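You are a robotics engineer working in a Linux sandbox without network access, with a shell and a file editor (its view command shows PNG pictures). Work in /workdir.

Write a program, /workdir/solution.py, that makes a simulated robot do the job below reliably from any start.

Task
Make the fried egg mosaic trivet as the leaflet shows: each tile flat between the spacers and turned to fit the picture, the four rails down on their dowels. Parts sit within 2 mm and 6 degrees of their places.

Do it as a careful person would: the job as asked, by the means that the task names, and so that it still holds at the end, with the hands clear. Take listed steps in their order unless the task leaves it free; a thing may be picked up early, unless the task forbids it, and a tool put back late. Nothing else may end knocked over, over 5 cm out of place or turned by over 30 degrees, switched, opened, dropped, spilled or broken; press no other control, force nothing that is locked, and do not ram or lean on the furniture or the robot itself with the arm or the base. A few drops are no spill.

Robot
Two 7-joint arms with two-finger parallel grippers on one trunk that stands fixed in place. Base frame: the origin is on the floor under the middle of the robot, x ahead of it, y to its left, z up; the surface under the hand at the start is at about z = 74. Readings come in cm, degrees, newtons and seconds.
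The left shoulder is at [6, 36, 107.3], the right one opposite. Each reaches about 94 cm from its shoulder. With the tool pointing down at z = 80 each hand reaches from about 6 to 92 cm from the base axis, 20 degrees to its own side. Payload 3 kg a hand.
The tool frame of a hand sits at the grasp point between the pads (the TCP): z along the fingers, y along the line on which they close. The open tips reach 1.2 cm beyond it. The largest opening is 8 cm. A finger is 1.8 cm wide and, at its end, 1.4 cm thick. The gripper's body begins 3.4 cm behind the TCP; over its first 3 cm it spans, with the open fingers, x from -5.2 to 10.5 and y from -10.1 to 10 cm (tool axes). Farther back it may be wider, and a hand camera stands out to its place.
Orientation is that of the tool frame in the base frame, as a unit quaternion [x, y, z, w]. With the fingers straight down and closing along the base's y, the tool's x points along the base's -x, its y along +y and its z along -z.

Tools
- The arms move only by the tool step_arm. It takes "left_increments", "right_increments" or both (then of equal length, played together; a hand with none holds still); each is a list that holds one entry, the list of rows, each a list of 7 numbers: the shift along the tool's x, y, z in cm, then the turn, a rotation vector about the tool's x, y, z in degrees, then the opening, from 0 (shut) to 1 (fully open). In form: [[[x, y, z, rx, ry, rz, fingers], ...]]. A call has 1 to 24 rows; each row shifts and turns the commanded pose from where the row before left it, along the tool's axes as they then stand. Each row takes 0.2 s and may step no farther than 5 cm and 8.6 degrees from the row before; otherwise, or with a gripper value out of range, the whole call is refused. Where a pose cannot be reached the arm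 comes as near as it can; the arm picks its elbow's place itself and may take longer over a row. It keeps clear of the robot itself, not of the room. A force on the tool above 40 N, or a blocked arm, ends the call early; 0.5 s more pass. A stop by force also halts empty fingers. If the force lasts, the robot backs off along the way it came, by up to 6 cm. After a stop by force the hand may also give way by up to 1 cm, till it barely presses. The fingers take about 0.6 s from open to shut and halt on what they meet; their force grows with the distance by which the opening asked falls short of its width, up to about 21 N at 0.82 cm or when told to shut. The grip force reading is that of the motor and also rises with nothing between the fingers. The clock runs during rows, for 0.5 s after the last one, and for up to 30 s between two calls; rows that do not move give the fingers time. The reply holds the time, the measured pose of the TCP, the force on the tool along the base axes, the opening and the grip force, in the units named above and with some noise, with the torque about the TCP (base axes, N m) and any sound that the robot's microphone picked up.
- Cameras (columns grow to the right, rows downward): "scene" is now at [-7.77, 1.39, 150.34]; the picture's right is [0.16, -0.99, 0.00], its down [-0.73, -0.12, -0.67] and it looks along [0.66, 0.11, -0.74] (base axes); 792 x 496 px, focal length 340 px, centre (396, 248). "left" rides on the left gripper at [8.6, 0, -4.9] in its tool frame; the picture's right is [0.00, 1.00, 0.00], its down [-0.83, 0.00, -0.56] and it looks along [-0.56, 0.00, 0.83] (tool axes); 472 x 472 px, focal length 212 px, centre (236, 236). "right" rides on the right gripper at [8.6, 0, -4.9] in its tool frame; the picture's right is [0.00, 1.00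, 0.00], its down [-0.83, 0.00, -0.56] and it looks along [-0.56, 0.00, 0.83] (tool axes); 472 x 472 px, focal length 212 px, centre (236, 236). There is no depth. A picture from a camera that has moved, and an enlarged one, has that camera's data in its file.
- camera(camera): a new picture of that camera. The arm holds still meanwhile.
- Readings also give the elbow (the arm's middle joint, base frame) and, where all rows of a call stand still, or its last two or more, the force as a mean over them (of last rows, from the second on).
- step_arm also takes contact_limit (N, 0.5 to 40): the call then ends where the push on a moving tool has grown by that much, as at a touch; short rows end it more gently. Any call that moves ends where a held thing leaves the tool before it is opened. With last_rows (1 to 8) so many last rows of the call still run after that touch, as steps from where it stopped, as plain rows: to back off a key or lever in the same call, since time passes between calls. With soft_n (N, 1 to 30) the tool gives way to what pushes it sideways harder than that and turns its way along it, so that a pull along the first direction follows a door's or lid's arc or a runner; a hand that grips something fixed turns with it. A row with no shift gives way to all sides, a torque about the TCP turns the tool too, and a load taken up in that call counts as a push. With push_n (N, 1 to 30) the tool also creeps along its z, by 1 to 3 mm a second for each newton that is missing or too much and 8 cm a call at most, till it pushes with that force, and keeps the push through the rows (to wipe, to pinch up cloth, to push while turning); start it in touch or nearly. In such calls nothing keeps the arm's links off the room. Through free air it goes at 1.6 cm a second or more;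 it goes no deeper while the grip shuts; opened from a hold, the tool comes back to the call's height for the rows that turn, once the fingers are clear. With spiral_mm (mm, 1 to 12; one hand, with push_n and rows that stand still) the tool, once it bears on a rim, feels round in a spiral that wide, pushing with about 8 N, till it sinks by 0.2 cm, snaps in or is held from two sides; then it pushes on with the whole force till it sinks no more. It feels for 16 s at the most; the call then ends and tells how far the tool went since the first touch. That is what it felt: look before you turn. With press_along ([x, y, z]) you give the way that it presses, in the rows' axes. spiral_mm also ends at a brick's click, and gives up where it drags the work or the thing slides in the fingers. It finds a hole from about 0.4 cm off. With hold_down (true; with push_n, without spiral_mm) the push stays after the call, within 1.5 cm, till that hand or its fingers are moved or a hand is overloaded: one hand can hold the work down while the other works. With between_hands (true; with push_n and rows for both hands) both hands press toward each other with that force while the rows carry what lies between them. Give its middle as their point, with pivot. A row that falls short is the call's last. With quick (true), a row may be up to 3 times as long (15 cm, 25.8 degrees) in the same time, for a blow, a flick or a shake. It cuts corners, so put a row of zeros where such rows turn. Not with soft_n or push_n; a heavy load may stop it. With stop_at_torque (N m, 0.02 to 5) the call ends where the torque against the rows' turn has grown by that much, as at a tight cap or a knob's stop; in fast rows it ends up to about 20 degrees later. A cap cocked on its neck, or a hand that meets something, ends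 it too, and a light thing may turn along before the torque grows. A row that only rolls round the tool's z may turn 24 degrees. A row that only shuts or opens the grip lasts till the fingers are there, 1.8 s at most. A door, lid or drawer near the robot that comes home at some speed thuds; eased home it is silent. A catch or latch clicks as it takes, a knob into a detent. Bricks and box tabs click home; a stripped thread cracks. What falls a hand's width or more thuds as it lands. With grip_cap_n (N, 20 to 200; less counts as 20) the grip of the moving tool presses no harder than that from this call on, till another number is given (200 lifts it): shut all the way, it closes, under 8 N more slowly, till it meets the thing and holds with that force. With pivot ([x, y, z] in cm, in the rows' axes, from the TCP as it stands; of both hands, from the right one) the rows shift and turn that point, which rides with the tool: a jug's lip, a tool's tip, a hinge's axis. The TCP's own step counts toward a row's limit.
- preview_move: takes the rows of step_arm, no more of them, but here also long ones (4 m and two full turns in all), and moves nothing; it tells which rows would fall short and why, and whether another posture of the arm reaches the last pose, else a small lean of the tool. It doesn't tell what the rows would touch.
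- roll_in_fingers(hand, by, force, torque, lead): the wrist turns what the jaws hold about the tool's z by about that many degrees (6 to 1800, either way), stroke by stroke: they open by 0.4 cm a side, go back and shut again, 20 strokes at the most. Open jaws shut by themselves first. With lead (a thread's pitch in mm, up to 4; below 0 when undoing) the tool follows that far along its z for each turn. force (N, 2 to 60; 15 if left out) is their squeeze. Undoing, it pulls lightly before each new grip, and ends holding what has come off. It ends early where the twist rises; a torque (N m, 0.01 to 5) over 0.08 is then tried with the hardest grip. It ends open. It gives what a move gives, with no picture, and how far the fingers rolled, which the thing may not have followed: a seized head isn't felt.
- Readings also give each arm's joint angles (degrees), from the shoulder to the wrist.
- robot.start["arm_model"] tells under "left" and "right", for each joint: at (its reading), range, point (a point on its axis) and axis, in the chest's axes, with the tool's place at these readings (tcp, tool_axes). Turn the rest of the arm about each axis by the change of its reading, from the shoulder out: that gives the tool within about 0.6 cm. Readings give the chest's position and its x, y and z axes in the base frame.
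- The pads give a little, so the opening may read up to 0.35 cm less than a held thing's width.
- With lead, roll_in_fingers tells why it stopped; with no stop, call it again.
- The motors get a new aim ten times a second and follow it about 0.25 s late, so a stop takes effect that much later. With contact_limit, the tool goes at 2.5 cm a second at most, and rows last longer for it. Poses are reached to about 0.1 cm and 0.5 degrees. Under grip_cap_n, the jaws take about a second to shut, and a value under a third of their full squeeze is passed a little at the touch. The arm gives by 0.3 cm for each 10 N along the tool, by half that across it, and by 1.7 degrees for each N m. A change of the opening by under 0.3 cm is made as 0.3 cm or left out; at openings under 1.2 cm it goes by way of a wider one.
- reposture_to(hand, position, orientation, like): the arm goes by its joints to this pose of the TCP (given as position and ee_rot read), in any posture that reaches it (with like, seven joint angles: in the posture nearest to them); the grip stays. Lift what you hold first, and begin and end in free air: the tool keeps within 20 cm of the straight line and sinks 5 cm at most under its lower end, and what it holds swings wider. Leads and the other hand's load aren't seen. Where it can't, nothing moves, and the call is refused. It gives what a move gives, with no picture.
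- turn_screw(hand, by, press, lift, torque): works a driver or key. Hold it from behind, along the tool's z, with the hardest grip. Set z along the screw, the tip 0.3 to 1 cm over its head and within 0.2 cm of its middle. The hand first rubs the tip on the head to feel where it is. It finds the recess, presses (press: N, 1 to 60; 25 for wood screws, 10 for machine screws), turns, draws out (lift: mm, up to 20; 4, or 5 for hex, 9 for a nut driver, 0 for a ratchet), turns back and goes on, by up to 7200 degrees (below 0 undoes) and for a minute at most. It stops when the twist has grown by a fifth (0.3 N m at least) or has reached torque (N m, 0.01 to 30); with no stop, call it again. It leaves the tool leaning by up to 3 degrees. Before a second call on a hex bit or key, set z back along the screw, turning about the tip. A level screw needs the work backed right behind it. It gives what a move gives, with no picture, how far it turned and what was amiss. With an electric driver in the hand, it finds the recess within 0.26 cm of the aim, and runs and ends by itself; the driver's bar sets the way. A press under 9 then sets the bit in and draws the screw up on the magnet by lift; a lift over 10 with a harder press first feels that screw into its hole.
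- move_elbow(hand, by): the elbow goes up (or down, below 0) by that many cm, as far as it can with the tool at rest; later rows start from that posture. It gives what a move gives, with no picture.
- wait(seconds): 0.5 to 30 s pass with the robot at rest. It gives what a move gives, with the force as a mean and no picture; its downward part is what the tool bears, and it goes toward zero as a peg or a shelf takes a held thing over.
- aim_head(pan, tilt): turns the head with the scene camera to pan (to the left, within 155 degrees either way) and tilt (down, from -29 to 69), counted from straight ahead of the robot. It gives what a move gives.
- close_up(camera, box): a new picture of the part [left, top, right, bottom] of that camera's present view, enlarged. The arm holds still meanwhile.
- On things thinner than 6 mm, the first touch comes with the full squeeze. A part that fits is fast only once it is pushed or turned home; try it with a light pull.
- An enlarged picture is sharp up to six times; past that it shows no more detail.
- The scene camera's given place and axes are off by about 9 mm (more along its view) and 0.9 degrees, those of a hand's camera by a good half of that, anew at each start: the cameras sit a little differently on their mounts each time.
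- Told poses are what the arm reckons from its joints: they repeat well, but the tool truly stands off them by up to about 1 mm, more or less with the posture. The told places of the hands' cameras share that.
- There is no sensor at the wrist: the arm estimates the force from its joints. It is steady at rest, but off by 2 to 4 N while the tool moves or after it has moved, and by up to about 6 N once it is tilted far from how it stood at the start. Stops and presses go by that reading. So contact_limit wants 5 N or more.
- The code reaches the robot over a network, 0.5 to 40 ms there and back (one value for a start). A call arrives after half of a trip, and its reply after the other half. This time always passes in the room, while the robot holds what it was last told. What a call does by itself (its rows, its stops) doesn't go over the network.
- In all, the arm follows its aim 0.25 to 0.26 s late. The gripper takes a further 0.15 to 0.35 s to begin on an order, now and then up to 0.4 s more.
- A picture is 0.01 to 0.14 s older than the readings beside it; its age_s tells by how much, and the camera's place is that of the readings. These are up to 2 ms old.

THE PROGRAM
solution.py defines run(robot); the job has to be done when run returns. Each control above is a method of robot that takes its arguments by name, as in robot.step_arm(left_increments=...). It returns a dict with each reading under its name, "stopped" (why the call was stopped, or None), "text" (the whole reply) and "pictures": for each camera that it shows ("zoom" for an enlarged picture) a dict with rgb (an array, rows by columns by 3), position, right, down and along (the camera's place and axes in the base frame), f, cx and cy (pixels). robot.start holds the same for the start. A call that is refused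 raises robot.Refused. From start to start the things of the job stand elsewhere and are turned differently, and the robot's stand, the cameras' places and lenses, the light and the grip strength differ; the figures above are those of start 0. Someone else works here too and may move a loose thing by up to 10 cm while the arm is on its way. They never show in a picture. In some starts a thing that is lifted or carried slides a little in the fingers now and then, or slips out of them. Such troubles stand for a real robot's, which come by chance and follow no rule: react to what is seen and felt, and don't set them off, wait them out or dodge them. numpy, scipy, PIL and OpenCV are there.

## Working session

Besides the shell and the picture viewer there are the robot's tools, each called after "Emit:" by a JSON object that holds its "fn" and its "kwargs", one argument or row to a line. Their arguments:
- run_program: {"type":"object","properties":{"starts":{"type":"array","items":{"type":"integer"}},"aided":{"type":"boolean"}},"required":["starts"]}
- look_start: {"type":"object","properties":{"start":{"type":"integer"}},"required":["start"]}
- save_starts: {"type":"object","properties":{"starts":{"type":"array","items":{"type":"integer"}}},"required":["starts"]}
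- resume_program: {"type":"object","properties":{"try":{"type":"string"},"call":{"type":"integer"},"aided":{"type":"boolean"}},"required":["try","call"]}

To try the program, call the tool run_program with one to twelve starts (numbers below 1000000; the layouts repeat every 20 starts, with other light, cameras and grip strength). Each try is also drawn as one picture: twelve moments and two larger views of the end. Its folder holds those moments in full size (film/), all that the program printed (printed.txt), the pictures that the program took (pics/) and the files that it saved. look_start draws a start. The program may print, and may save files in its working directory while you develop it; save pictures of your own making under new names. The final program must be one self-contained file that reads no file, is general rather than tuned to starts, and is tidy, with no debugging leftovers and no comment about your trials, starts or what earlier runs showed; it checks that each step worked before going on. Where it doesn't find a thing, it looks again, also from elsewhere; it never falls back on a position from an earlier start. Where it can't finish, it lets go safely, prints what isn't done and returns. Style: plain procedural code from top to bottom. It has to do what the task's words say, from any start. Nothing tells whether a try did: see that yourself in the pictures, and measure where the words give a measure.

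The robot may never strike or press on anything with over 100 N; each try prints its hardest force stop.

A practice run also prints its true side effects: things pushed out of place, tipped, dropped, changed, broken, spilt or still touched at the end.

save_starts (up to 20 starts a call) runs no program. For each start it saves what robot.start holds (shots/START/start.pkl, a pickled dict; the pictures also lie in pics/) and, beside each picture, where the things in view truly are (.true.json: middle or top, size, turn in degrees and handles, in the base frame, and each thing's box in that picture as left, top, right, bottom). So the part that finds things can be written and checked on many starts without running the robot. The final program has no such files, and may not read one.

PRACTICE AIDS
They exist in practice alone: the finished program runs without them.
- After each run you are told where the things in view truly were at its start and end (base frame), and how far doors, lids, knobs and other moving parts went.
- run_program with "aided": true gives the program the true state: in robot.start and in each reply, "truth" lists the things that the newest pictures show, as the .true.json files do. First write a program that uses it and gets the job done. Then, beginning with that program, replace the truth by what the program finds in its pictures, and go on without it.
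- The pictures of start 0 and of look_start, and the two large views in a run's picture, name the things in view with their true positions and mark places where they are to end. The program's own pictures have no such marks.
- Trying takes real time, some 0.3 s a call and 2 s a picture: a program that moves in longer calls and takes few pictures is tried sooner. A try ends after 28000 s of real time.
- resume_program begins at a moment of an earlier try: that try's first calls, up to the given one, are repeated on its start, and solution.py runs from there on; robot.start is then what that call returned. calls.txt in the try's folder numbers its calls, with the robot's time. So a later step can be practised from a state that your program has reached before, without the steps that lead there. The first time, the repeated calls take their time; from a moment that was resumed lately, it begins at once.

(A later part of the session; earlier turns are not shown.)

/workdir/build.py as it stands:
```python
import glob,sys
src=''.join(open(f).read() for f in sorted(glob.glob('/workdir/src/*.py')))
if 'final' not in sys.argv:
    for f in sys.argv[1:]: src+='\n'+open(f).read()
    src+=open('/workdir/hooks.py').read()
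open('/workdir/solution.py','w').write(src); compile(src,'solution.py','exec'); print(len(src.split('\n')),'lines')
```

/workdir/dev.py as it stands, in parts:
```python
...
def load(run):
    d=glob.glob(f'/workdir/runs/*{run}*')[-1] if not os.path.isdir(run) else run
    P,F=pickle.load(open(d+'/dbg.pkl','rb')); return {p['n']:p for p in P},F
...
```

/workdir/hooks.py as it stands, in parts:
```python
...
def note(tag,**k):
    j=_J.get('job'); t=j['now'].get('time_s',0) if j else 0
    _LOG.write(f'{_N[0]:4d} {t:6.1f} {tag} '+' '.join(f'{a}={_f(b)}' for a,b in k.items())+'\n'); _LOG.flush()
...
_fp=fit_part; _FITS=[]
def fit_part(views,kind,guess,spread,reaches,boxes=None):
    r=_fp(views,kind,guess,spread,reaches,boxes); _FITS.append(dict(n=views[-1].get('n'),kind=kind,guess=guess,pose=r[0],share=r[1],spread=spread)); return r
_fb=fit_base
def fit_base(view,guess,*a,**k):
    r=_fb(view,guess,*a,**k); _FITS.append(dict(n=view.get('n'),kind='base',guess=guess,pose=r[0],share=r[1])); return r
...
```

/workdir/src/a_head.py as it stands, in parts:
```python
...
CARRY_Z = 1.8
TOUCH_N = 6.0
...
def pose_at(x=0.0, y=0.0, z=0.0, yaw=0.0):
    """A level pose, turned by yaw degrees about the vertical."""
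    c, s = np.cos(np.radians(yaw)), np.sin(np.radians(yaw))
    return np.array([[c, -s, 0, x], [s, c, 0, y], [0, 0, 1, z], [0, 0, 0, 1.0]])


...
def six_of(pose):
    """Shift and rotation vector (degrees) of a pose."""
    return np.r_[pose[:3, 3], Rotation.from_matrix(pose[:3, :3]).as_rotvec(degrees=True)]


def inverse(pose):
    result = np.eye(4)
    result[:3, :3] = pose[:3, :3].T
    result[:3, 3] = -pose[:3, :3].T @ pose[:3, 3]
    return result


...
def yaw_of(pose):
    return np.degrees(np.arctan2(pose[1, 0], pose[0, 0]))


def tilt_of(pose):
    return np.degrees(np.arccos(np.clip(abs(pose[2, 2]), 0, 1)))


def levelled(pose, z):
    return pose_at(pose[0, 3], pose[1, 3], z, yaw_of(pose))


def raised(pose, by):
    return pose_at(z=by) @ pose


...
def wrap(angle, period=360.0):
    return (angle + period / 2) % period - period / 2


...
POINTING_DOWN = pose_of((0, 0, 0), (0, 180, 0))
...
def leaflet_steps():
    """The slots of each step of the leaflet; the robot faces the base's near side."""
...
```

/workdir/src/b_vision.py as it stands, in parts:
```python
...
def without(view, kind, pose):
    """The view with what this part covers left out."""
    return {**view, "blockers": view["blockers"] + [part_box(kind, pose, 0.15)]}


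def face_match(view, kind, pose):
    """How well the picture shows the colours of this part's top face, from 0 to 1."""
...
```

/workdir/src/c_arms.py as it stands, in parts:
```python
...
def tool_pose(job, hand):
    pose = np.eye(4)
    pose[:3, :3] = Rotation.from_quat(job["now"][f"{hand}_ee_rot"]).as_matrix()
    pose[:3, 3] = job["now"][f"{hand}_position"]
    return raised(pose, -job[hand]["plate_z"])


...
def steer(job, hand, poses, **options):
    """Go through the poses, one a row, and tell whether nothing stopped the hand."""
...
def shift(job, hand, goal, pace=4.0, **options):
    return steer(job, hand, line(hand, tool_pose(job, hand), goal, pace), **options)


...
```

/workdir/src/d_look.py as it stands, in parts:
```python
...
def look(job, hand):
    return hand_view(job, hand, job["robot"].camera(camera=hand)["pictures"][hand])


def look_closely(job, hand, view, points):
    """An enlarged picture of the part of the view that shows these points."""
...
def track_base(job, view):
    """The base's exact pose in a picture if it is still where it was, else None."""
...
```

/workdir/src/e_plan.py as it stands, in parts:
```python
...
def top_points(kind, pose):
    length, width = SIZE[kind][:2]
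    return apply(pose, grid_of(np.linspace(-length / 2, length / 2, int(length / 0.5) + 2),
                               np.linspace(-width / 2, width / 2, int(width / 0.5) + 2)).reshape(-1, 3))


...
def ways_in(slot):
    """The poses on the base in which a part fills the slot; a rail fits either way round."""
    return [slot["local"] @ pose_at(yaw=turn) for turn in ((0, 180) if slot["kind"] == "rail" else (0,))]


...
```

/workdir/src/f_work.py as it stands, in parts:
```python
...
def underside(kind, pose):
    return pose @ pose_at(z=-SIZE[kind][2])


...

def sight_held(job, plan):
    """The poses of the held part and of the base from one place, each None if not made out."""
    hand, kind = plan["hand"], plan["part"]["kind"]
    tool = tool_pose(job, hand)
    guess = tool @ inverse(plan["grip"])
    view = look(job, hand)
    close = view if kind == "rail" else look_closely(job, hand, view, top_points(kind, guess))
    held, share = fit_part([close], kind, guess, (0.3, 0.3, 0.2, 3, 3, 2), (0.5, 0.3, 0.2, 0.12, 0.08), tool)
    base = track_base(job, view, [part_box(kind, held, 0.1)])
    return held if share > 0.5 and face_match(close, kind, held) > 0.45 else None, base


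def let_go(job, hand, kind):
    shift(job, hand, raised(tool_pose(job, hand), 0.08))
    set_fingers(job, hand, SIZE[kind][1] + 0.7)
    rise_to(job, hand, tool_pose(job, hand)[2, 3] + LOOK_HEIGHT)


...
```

View /workdir/tmp/a.png

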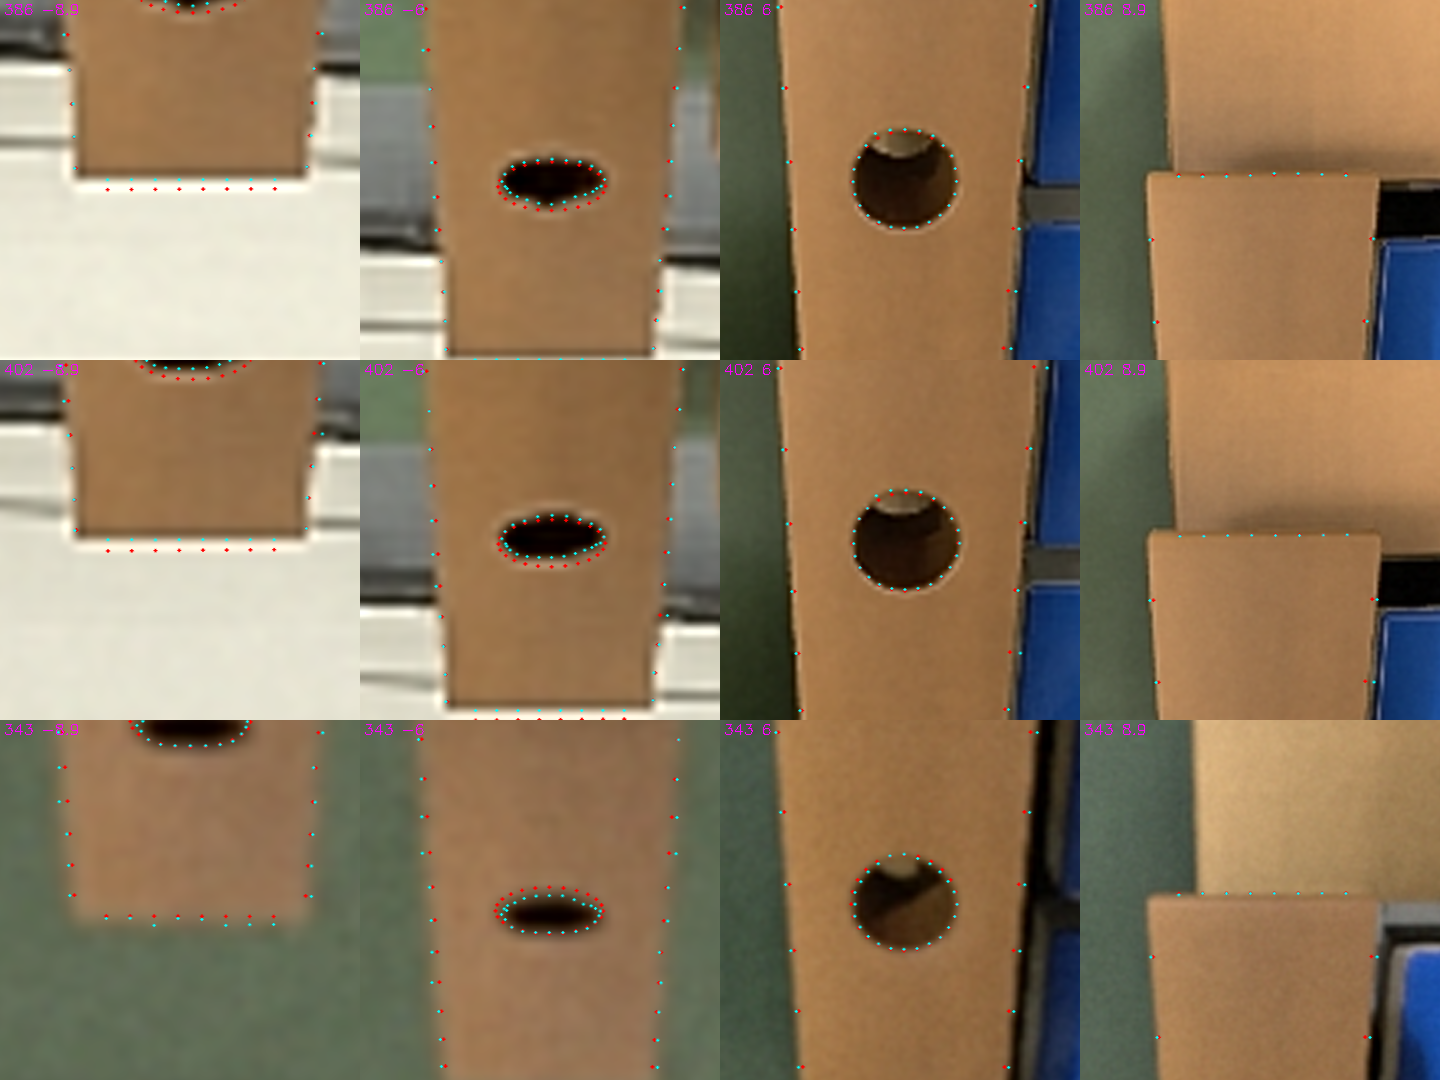

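```bash
cd /workdir && python - <<'E'
p='src/f_work.py'; s=open(p).read()
a=s.index('def sight_held('); b=s.index('def let_go(')
s=s[:a]+'''def sight_held(job, plan):
    """The poses of the held part and of the base from one place, each None if not made out."""
    hand, kind = plan["hand"], plan["part"]["kind"]
    tool, view = tool_pose(job, hand), look(job, hand)
    points = top_points(kind, tool @ inverse(plan["grip"]))
    close = view if kind == "rail" else look_closely(job, hand, view, points)
    held, share = fit_held(close, kind, tool, plan["grip"])
    base = track_base(job, without(view, kind, held))
    return held if share > 0.6 and face_match(close, kind, held) > 0.3 else None, base


'''+s[b:]
open(p,'w').write(s)
p='hooks.py'; s=open(p).read()
s=s.replace('''def fit_part(views,kind,guess,spread,reaches,boxes=None):
    r=_fp(views,kind,guess,spread,reaches,boxes);''','''def fit_part(views,kind,guess,spread,reaches):
    r=_fp(views,kind,guess,spread,reaches);''')
s=s.replace('_fb=fit_base\n','''_fh=fit_held
def fit_held(view,kind,tool,grip):
    r=_fh(view,kind,tool,grip); _FITS.append(dict(n=view.get('n'),kind=kind,guess=tool@inverse(grip),pose=r[0],share=r[1],spread=(0.3,))); return r
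def job_from(robot,run,n):
    P,F=_pk.load(open(f'/workdir/runs/{run}/dbg.pkl','rb'))
    job={"robot": robot, "now": robot.start, "steps": leaflet_steps(), "loose": []}
    for p in P:
        if p['n']>n: break
        job[p['hand']]=dict(p['arm']); job['base']=p['base']; job['leaflet']=p['leaflet']; job['loose']=p['loose']; filled=p['filled']
    for st in job['steps']:
        for s in st: s['filled']=s['name'] in filled
    _J['job']=job; return job
_fb=fit_base
''')
open(p,'w').write(s)
E
cat > exp.py <<'E'
def experiment(robot):
    job=job_from(robot,'009_start2',386); hand='left'; slot=job['steps'][4][1]
    grip=pose_at(z=0.55,yaw=180)@POINTING_DOWN
    tool=tool_pose(job,hand); local=min(ways_in(slot),key=lambda l:abs(wrap(yaw_of(job['base']@l@grip)-yaw_of(tool))))
    plan=dict(hand=hand,part=dict(kind='rail'),grip=grip,slot=slot,local=local)
    for off in [(0,0,0),(0,0,0),(0,0,0),(.1,0,0),(-.1,0,0),(0,.1,0),(0,-.1,0),(.2,0,0),(-.2,0,0),(0,.2,0),(0,-.2,0),(0,0,.8),(0,0,-.8),(.1,.1,1.2)]:
        held,base=sight_held(job,plan); tool=tool_pose(job,hand); plan['grip']=inverse(held)@tool
        seat,bottom=underside('rail',base@local),underside('rail',held)
        if tilt_of(held)<1: bottom=levelled(bottom,bottom[2,3])
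        seated=levelled(seat,seat[2,3])@pose_at(off[0],off[1],0,off[2])@inverse(bottom)@tool
        shift(job,hand,raised(seated,1.4)); shift(job,hand,raised(seated,-.3),.1,contact_limit=TOUCH_N)
        m=six_of(inverse(seated)@tool_pose(job,hand)); t0=job['now']['time_s']
        note('down',off=off,m=m,tilt=tilt_of(held),base=six_of(job['base']))
        if m[2]<-.75:
            steer(job,hand,[tool_pose(job,hand)]*2,push_n=10,spiral_mm=3)
            note('spiral',m=six_of(inverse(seated)@tool_pose(job,hand)),dt=job['now']['time_s']-t0,text=job['now']['text'][:300].replace('\n',' '))
        shift(job,hand,raised(tool_pose(job,hand),CARRY_Z+m[2] if 0 else seated[2,3]+CARRY_Z-tool_pose(job,hand)[2,3]),.3)
E
python build.py exp.py; sed -n 385,388p runs/009_start2/calls.txt | cut -c1-150
```

```text
1495 lines
385 463.4 s step_arm
386 463.4 s camera
387 464.2 s step_arm
388 466.4 s step_arm
```

Emit:
{"fn": "resume_program", "kwargs": {
  "try": "009_start2",
  "call": 386
}}

```text
start 2: the program ran to its end; ended at 593 s after 65 calls; force stops 0; side effects: trivet rail0 is still touched; picture: runs/010_start2/film.png
truly, at the start (base frame, cm): trivet base middle [57.7, 3.3, 75.9], turned -90.0 degrees; yolk tile middle [44.3, 26.4, 75.2], turned -91.0 degrees; edge tile middle [59.3, 18.8, 75.2], turned 177.0 degrees; edge tile middle [51.6, -12.2, 75.2], turned -94.0 degrees; corner tile middle [61.0, -10.8, 75.2], turned -103.0 degrees; frame rail middle [42.7, 3.4, 75.4], turned -90.0 degrees; yolk tile middle [51.8, 26.3, 75.2], turned -91.0 degrees; edge tile middle [66.6, -19.8, 75.2], turned -89.0 degrees; edge tile middle [59.3, 26.3, 75.2], turned 1.0 degrees; corner tile middle [59.1, -19.7, 75.2], turned 5.0 degrees;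 frame rail middle [70.6, 4.8, 75.4], turned -92.0 degrees; yolk tile middle [53.7, 18.4, 75.2], turned -20.0 degrees; edge tile middle [44.1, -19.6, 75.2], turned 177.0 degrees; edge tile middle [45.4, -12.5, 75.2], turned -156.0 degrees; corner tile middle [51.6, -19.7, 75.2], turned -2.0 degrees; frame rail middle [55.9, 34.8, 75.4], turned 0.0 degrees
truly, at the end (base frame, cm): trivet base middle [57.5, 3.3, 75.9], turned -92.0 degrees; yolk tile middle [59.5, 1.2, 76.4], turned -92.0 degrees; edge tile middle [63.5, 1.1, 76.4], turned -92.0 degrees; edge tile middle [63.6, 5.0, 76.4], turned -92.0 degrees; corner tile middle [51.4, -2.5, 76.4], turned 179.0 degrees; frame rail middle [58.0, -6.0, 78.4], turned 0.0 degrees; yolk tile middle [55.5, 1.3, 76.4], turned 178.0 degrees; edge tile middle [55.3, -2.7, 76.4], turned 178.0 degrees; edge tile middle [51.6, 5.5, 76.4], turned 88.0 degrees; corner tile middle [63.3, -3.0, 76.4], turned -92.0 degrees; frame rail middle [70.6, 4.8, 75.4], turned -92.0 degrees; yolk tile middle [59.6, 5.2, 76.4], turned -1.0 degrees; edge tile middle [59.7, 9.2, 76.4], turned -2.0 degrees; edge tile middle [59.4, -2.8, 76.4], turned 178.0 degrees; corner tile middle [51.8, 9.4, 76.4], turned 88.0 degrees; frame rail middle [48.5, 2.8, 76.6], turned -92.0 degrees
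```

```bash
cd /workdir && grep -v "changed by" runs/010_start2/log.txt | sed 's/-0\.00/0/g; s/0\.00/0/g; s/\b0\././g' | cut -c1-420
```

```text
   1  463.4 sight_held ok=(True, True) held=([-.03 -.13 -.02 .12 .04 .07], .89) base=([-.03 .01 0 -.04 .21 -.05], .83)
   3  468.2 down off=(0, 0, 0) m=[-.03 .03 -.27 -.11 0 -.33] tilt=.08 base=[57.71 3.36 0 0 0 -.49]
   5  469.9 sight_held ok=(True, True) held=([-.03 .03 .02 -.01 .07 .06], .94) base=([.03 0 -.02 .01 .12 .05], .88)
   7  474.2 down off=(0, 0, 0) m=[.01 -.03 -.33 0 0 .12] tilt=.12 base=[57.74 3.36 0 0 0 -.44]
   9  475.7 sight_held ok=(True, True) held=([.01 -.02 .09 -.20 .73 .03], .94) base=([.01 .02 -.04 .08 .08 -.04], .89)
  11  479.9 down off=(0, 0, 0) m=[0 0 -.46 -.11 0 .05] tilt=.75 base=[57.75 3.38 0 0 0 -.47]
  13  481.4 sight_held ok=(True, True) held=([.01 .03 .03 -.15 .22 -.04], .95) base=([-.01 -.01 -.04 .09 .11 .01], .91)
  15  485.5 down off=(.10, 0, 0) m=[-.09 -.03 -.49 0 -.60 -.24] tilt=1.05 base=[57.74 3.37 0 0 0 -.46]
  17  487.0 sight_held ok=(True, True) held=([-.02 0 .02 -.08 -1.74 -.26], .92) base=([-.08 -.02 -.02 .13 .16 -.30], .83)
  19  489.8 down off=(-.10, 0, 0) m=[.04 -.05 -1.07 .03 .10 .18] tilt=1.71 base=[57.66 3.35 0 0 0 -.76]
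  20  489.8 STOP why=in row 2 (left hand): it sank and bears again, or is held from two  at=[58.37 -5.82 78.18] F=[-1.20 .40 -1.40] w=1.48
  20  492.1 spiral m=[0 -.05 -.48 -.77 -.01 .18] dt=2.30 text=time_s: 492.1 left_position: [58.37, -5.82, 78.18] left_ee_rot: [07, 1.0, 04, 06] left_force: [-1.2, .4, -1.4] left_mean force: [-2.92, 1.76, 3.38] left_moment: [-.11, .05, .06] left_width: 1.48 left_grasp_force: 18.3 left_joint angles: [39.7, 44.5, -1.0, 97.6, -.2, 37.7, 38.3] left_el
  22  493.6 sight_held ok=(True, True) held=([-.02 -.02 -.11 .17 -.49 .30], .95) base=([-.01 -.01 -.03 -.02 .13 .03], .84)
  24  496.5 down off=(0, .10, 0) m=[-.03 -.05 -1.14 .11 0 .01] tilt=.87 base=[57.65 3.35 0 0 0 -.73]
  25  496.5 STOP why=in row 2 (left hand): it sank and bears again, or is held from two  at=[58.37 -5.72 78.17] F=[-1.40 .30 -.40] w=1.48
  25  501.3 spiral m=[-.11 .21 -.35 .23 .11 -.10] dt=4.80 text=time_s: 501.3 left_position: [58.37, -5.72, 78.17] left_ee_rot: [07, 1.0, 03, 05] left_force: [-1.4, .3, -.4] left_mean force: [-.32, -.68, 4.69] left_moment: [-.05, .06, -.1] left_width: 1.48 left_grasp_force: 19.3 left_joint angles: [39.4, 44.4, -.8, 97.7, -.2, 37.6, 38.1] left_e
  27  502.9 sight_held ok=(True, True) held=([.08 -.01 .13 -.03 -.18 -.07], .93) base=([.02 .03 -.03 .01 .11 -.05], .92)
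  29  506.8 down off=(0, -.10, 0) m=[-.04 -.01 -.54 .17 -.02 -.07] tilt=1.00 base=[57.67 3.37 0 0 0 -.77]
  31  508.4 sight_held ok=(True, True) held=([-.04 .03 -.06 -.10 .02 .03], .96) base=([.04 .02 0 .05 .11 -.01], .91)
  33  510.7 down off=(.20, 0, 0) m=[.02 -.03 -1.18 0 .23 -.11] tilt=.17 base=[57.71 3.39 0 0 0 -.78]
  34  510.7 STOP why=in row 2 (left hand): it sank and bears again, or is held from two  at=[58.33 -5.76 78.18] F=[.40 .60 1.70] w=1.48
  34  514.7 spiral m=[-.21 -.04 -.40 -.69 -.45 .02] dt=4.00 text=time_s: 514.7 left_position: [58.33, -5.76, 78.18] left_ee_rot: [08, 1.0, 03, .017] left_force: [.4, .6, 1.7] left_mean force: [.03, 1.14, 6.48] left_moment: [-.01, .0, -.01] left_width: 1.48 left_grasp_force: 19.0 left_joint angles: [40.1, 44.1, -1.4, 98.7, -.9, 36.0, 39.0] left_elbow
  36  516.3 sight_held ok=(True, True) held=([.01 0 .06 .16 -3.63 -.03], .96) base=([-.05 -.01 -.06 .01 .10 .10], .86)
  38  519.2 down off=(-.20, 0, 0) m=[-.15 -.05 -1.14 -.25 .15 .02] tilt=3.05 base=[57.66 3.39 0 0 0 -.69]
  39  519.2 STOP why=in row 2 (left hand): it sank and bears again, or is held from two  at=[58.34 -5.67 78.23] F=[.30 -1.00 .10] w=1.48
  39  523.6 spiral m=[.09 .06 -.59 -.13 .26 .02] dt=4.40 text=time_s: 523.6 left_position: [58.34, -5.67, 78.23] left_ee_rot: [07, .999, .0, .041] left_force: [.3, -1.0, .1] left_mean force: [-.65, .23, 5.62] left_moment: [-.17, .09, -.04] left_width: 1.48 left_grasp_force: 18.9 left_joint angles: [41.3, 43.3, -2.6, 101.0, -2.2, 32.1, 40.5] left_e
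  41  525.2 sight_held ok=(True, True) held=([-.01 -.03 .04 .01 -.44 -.01], .95) base=([.02 -.02 .03 -.08 .22 -.16], .89)
  43  528.1 down off=(0, .20, 0) m=[-.10 -.04 -1.06 -.01 -.34 -.14] tilt=.71 base=[57.67 3.36 0 0 0 -.84]
  44  528.1 STOP why=in row 2 (left hand): it sank and bears again, or is held from two  at=[58.27 -5.70 78.22] F=[.30 -3.00 -.10] w=1.48
  44  532.7 spiral m=[-.03 .29 -.51 -.35 .35 -.13] dt=4.60 text=time_s: 532.7 left_position: [58.27, -5.7, 78.22] left_ee_rot: [07, .999, 03, .038] left_force: [.3, -3.0, -.1] left_mean force: [.79, -.22, 6.2] left_moment: [.03, .03, .06] left_width: 1.48 left_grasp_force: 18.7 left_joint angles: [41.3, 43.4, -2.6, 100.6, -2.3, 33.0, 40.7] left_el
  46  534.2 sight_held ok=(True, True) held=([-.01 .01 .05 -.17 .24 -.10], .94) base=([.04 .04 0 .01 -.03 .02], .92)
  48  537.1 down off=(0, -.20, 0) m=[-.09 -.04 -1.13 .15 .12 -.13] tilt=1.12 base=[57.72 3.40 0 0 0 -.82]
  49  554.9 spiral m=[.27 -.11 -.70 -.17 .12 .34] dt=17.80 text=time_s: 554.9 left_position: [57.97, -5.64, 78.3] left_ee_rot: [.01, .999, 01, .044] left_force: [1.2, -3.5, -2.8] left_mean force: [-1.65, -1.67, 6.32] left_moment: [-.06, .01, -.24] left_width: 1.48 left_grasp_force: 18.5 left_joint angles: [41.6, 42.7, -2.7, 102.1, -2.7, 31.3, 40.7] lef
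  51  556.2 sight_held ok=(True, True) held=([-.01 0 -.02 .09 -1.08 -.46], .95) base=([-.11 .05 -.05 -.04 -.04 -.84], .95)
  53  559.2 down off=(0, 0, .80) m=[-.12 -.03 -1.11 -.03 -.11 -.07] tilt=.90 base=[57.61 3.45 0 0 0 -1.66]
  54  559.2 STOP why=in row 2 (left hand): it sank and bears again, or is held from two  at=[57.70 -5.75 78.24] F=[-2.00 -.50 -1.30] w=1.48
  54  568.6 spiral m=[.31 -.05 -.67 -.06 .23 1.76] dt=9.40 text=time_s: 568.6 left_position: [57.7, -5.75, 78.24] left_ee_rot: [.019, .999, 02, .045] left_force: [-2.0, -.5, -1.3] left_mean force: [-2.21, .82, 7.66] left_moment: [-.09, -.13, -.18] left_width: 1.48 left_grasp_force: 18.7 left_joint angles: [41.7, 42.6, -2.5, 102.4, -3.2, 31.1, 40.4] le
  56  570.0 sight_held ok=(True, True) held=([.03 -.01 .09 .39 -2.93 .14], .97) base=([-.19 -.09 -.02 -.14 -.10 -.66], .92)
  58  572.9 down off=(0, 0, -.80) m=[-.11 -.01 -1.06 .06 .11 -.31] tilt=3.90 base=[57.42 3.37 0 0 0 -2.32]
  59  572.9 STOP why=in row 2 (left hand): it sank and bears again, or is held from two  at=[57.80 -5.77 78.22] F=[1.20 -.60 -1.40] w=1.48
  59  578.9 spiral m=[-.14 .03 -.65 -1.31 .83 -.43] dt=6.00 text=time_s: 578.9 left_position: [57.8, -5.77, 78.22] left_ee_rot: [.02, .997, .011, .073] left_force: [1.2, -.6, -1.4] left_mean force: [-1.91, -.45, 5.67] left_moment: [-.21, -.18, .01] left_width: 1.48 left_grasp_force: 19.1 left_joint angles: [44.5, 42.5, -5.2, 103.6, -5.7, 28.5, 43.4] left
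  61  580.2 sight_held ok=(True, True) held=([.02 .05 .03 .46 -.33 .48], .89) base=([.12 -.02 -.03 -.11 -.12 .23], .96)
  63  583.0 down off=(.10, .10, 1.20) m=[-.19 -.04 -1.12 .10 .22 -.09] tilt=1.49 base=[57.54 3.34 0 0 0 -2.09]
  64  583.0 STOP why=in row 2 (left hand): it sank and bears again, or is held from two  at=[57.89 -6.09 78.23] F=[0 .80 -.40] w=1.48
  64  591.7 spiral m=[-.16 -.20 -.71 -.60 .69 -.26] dt=8.70 text=time_s: 591.7 left_position: [57.89, -6.09, 78.23] left_ee_rot: [07, .997, .01, .077] left_force: [.0, .8, -.4] left_mean force: [-1.43, .19, 7.02] left_moment: [-.03, .17, .02] left_width: 1.48 left_grasp_force: 18.4 left_joint angles: [45.2, 42.8, -5.8, 103.1, -5.7, 28.4, 45.2] left_e
  65  593.1 end real=332.37
```

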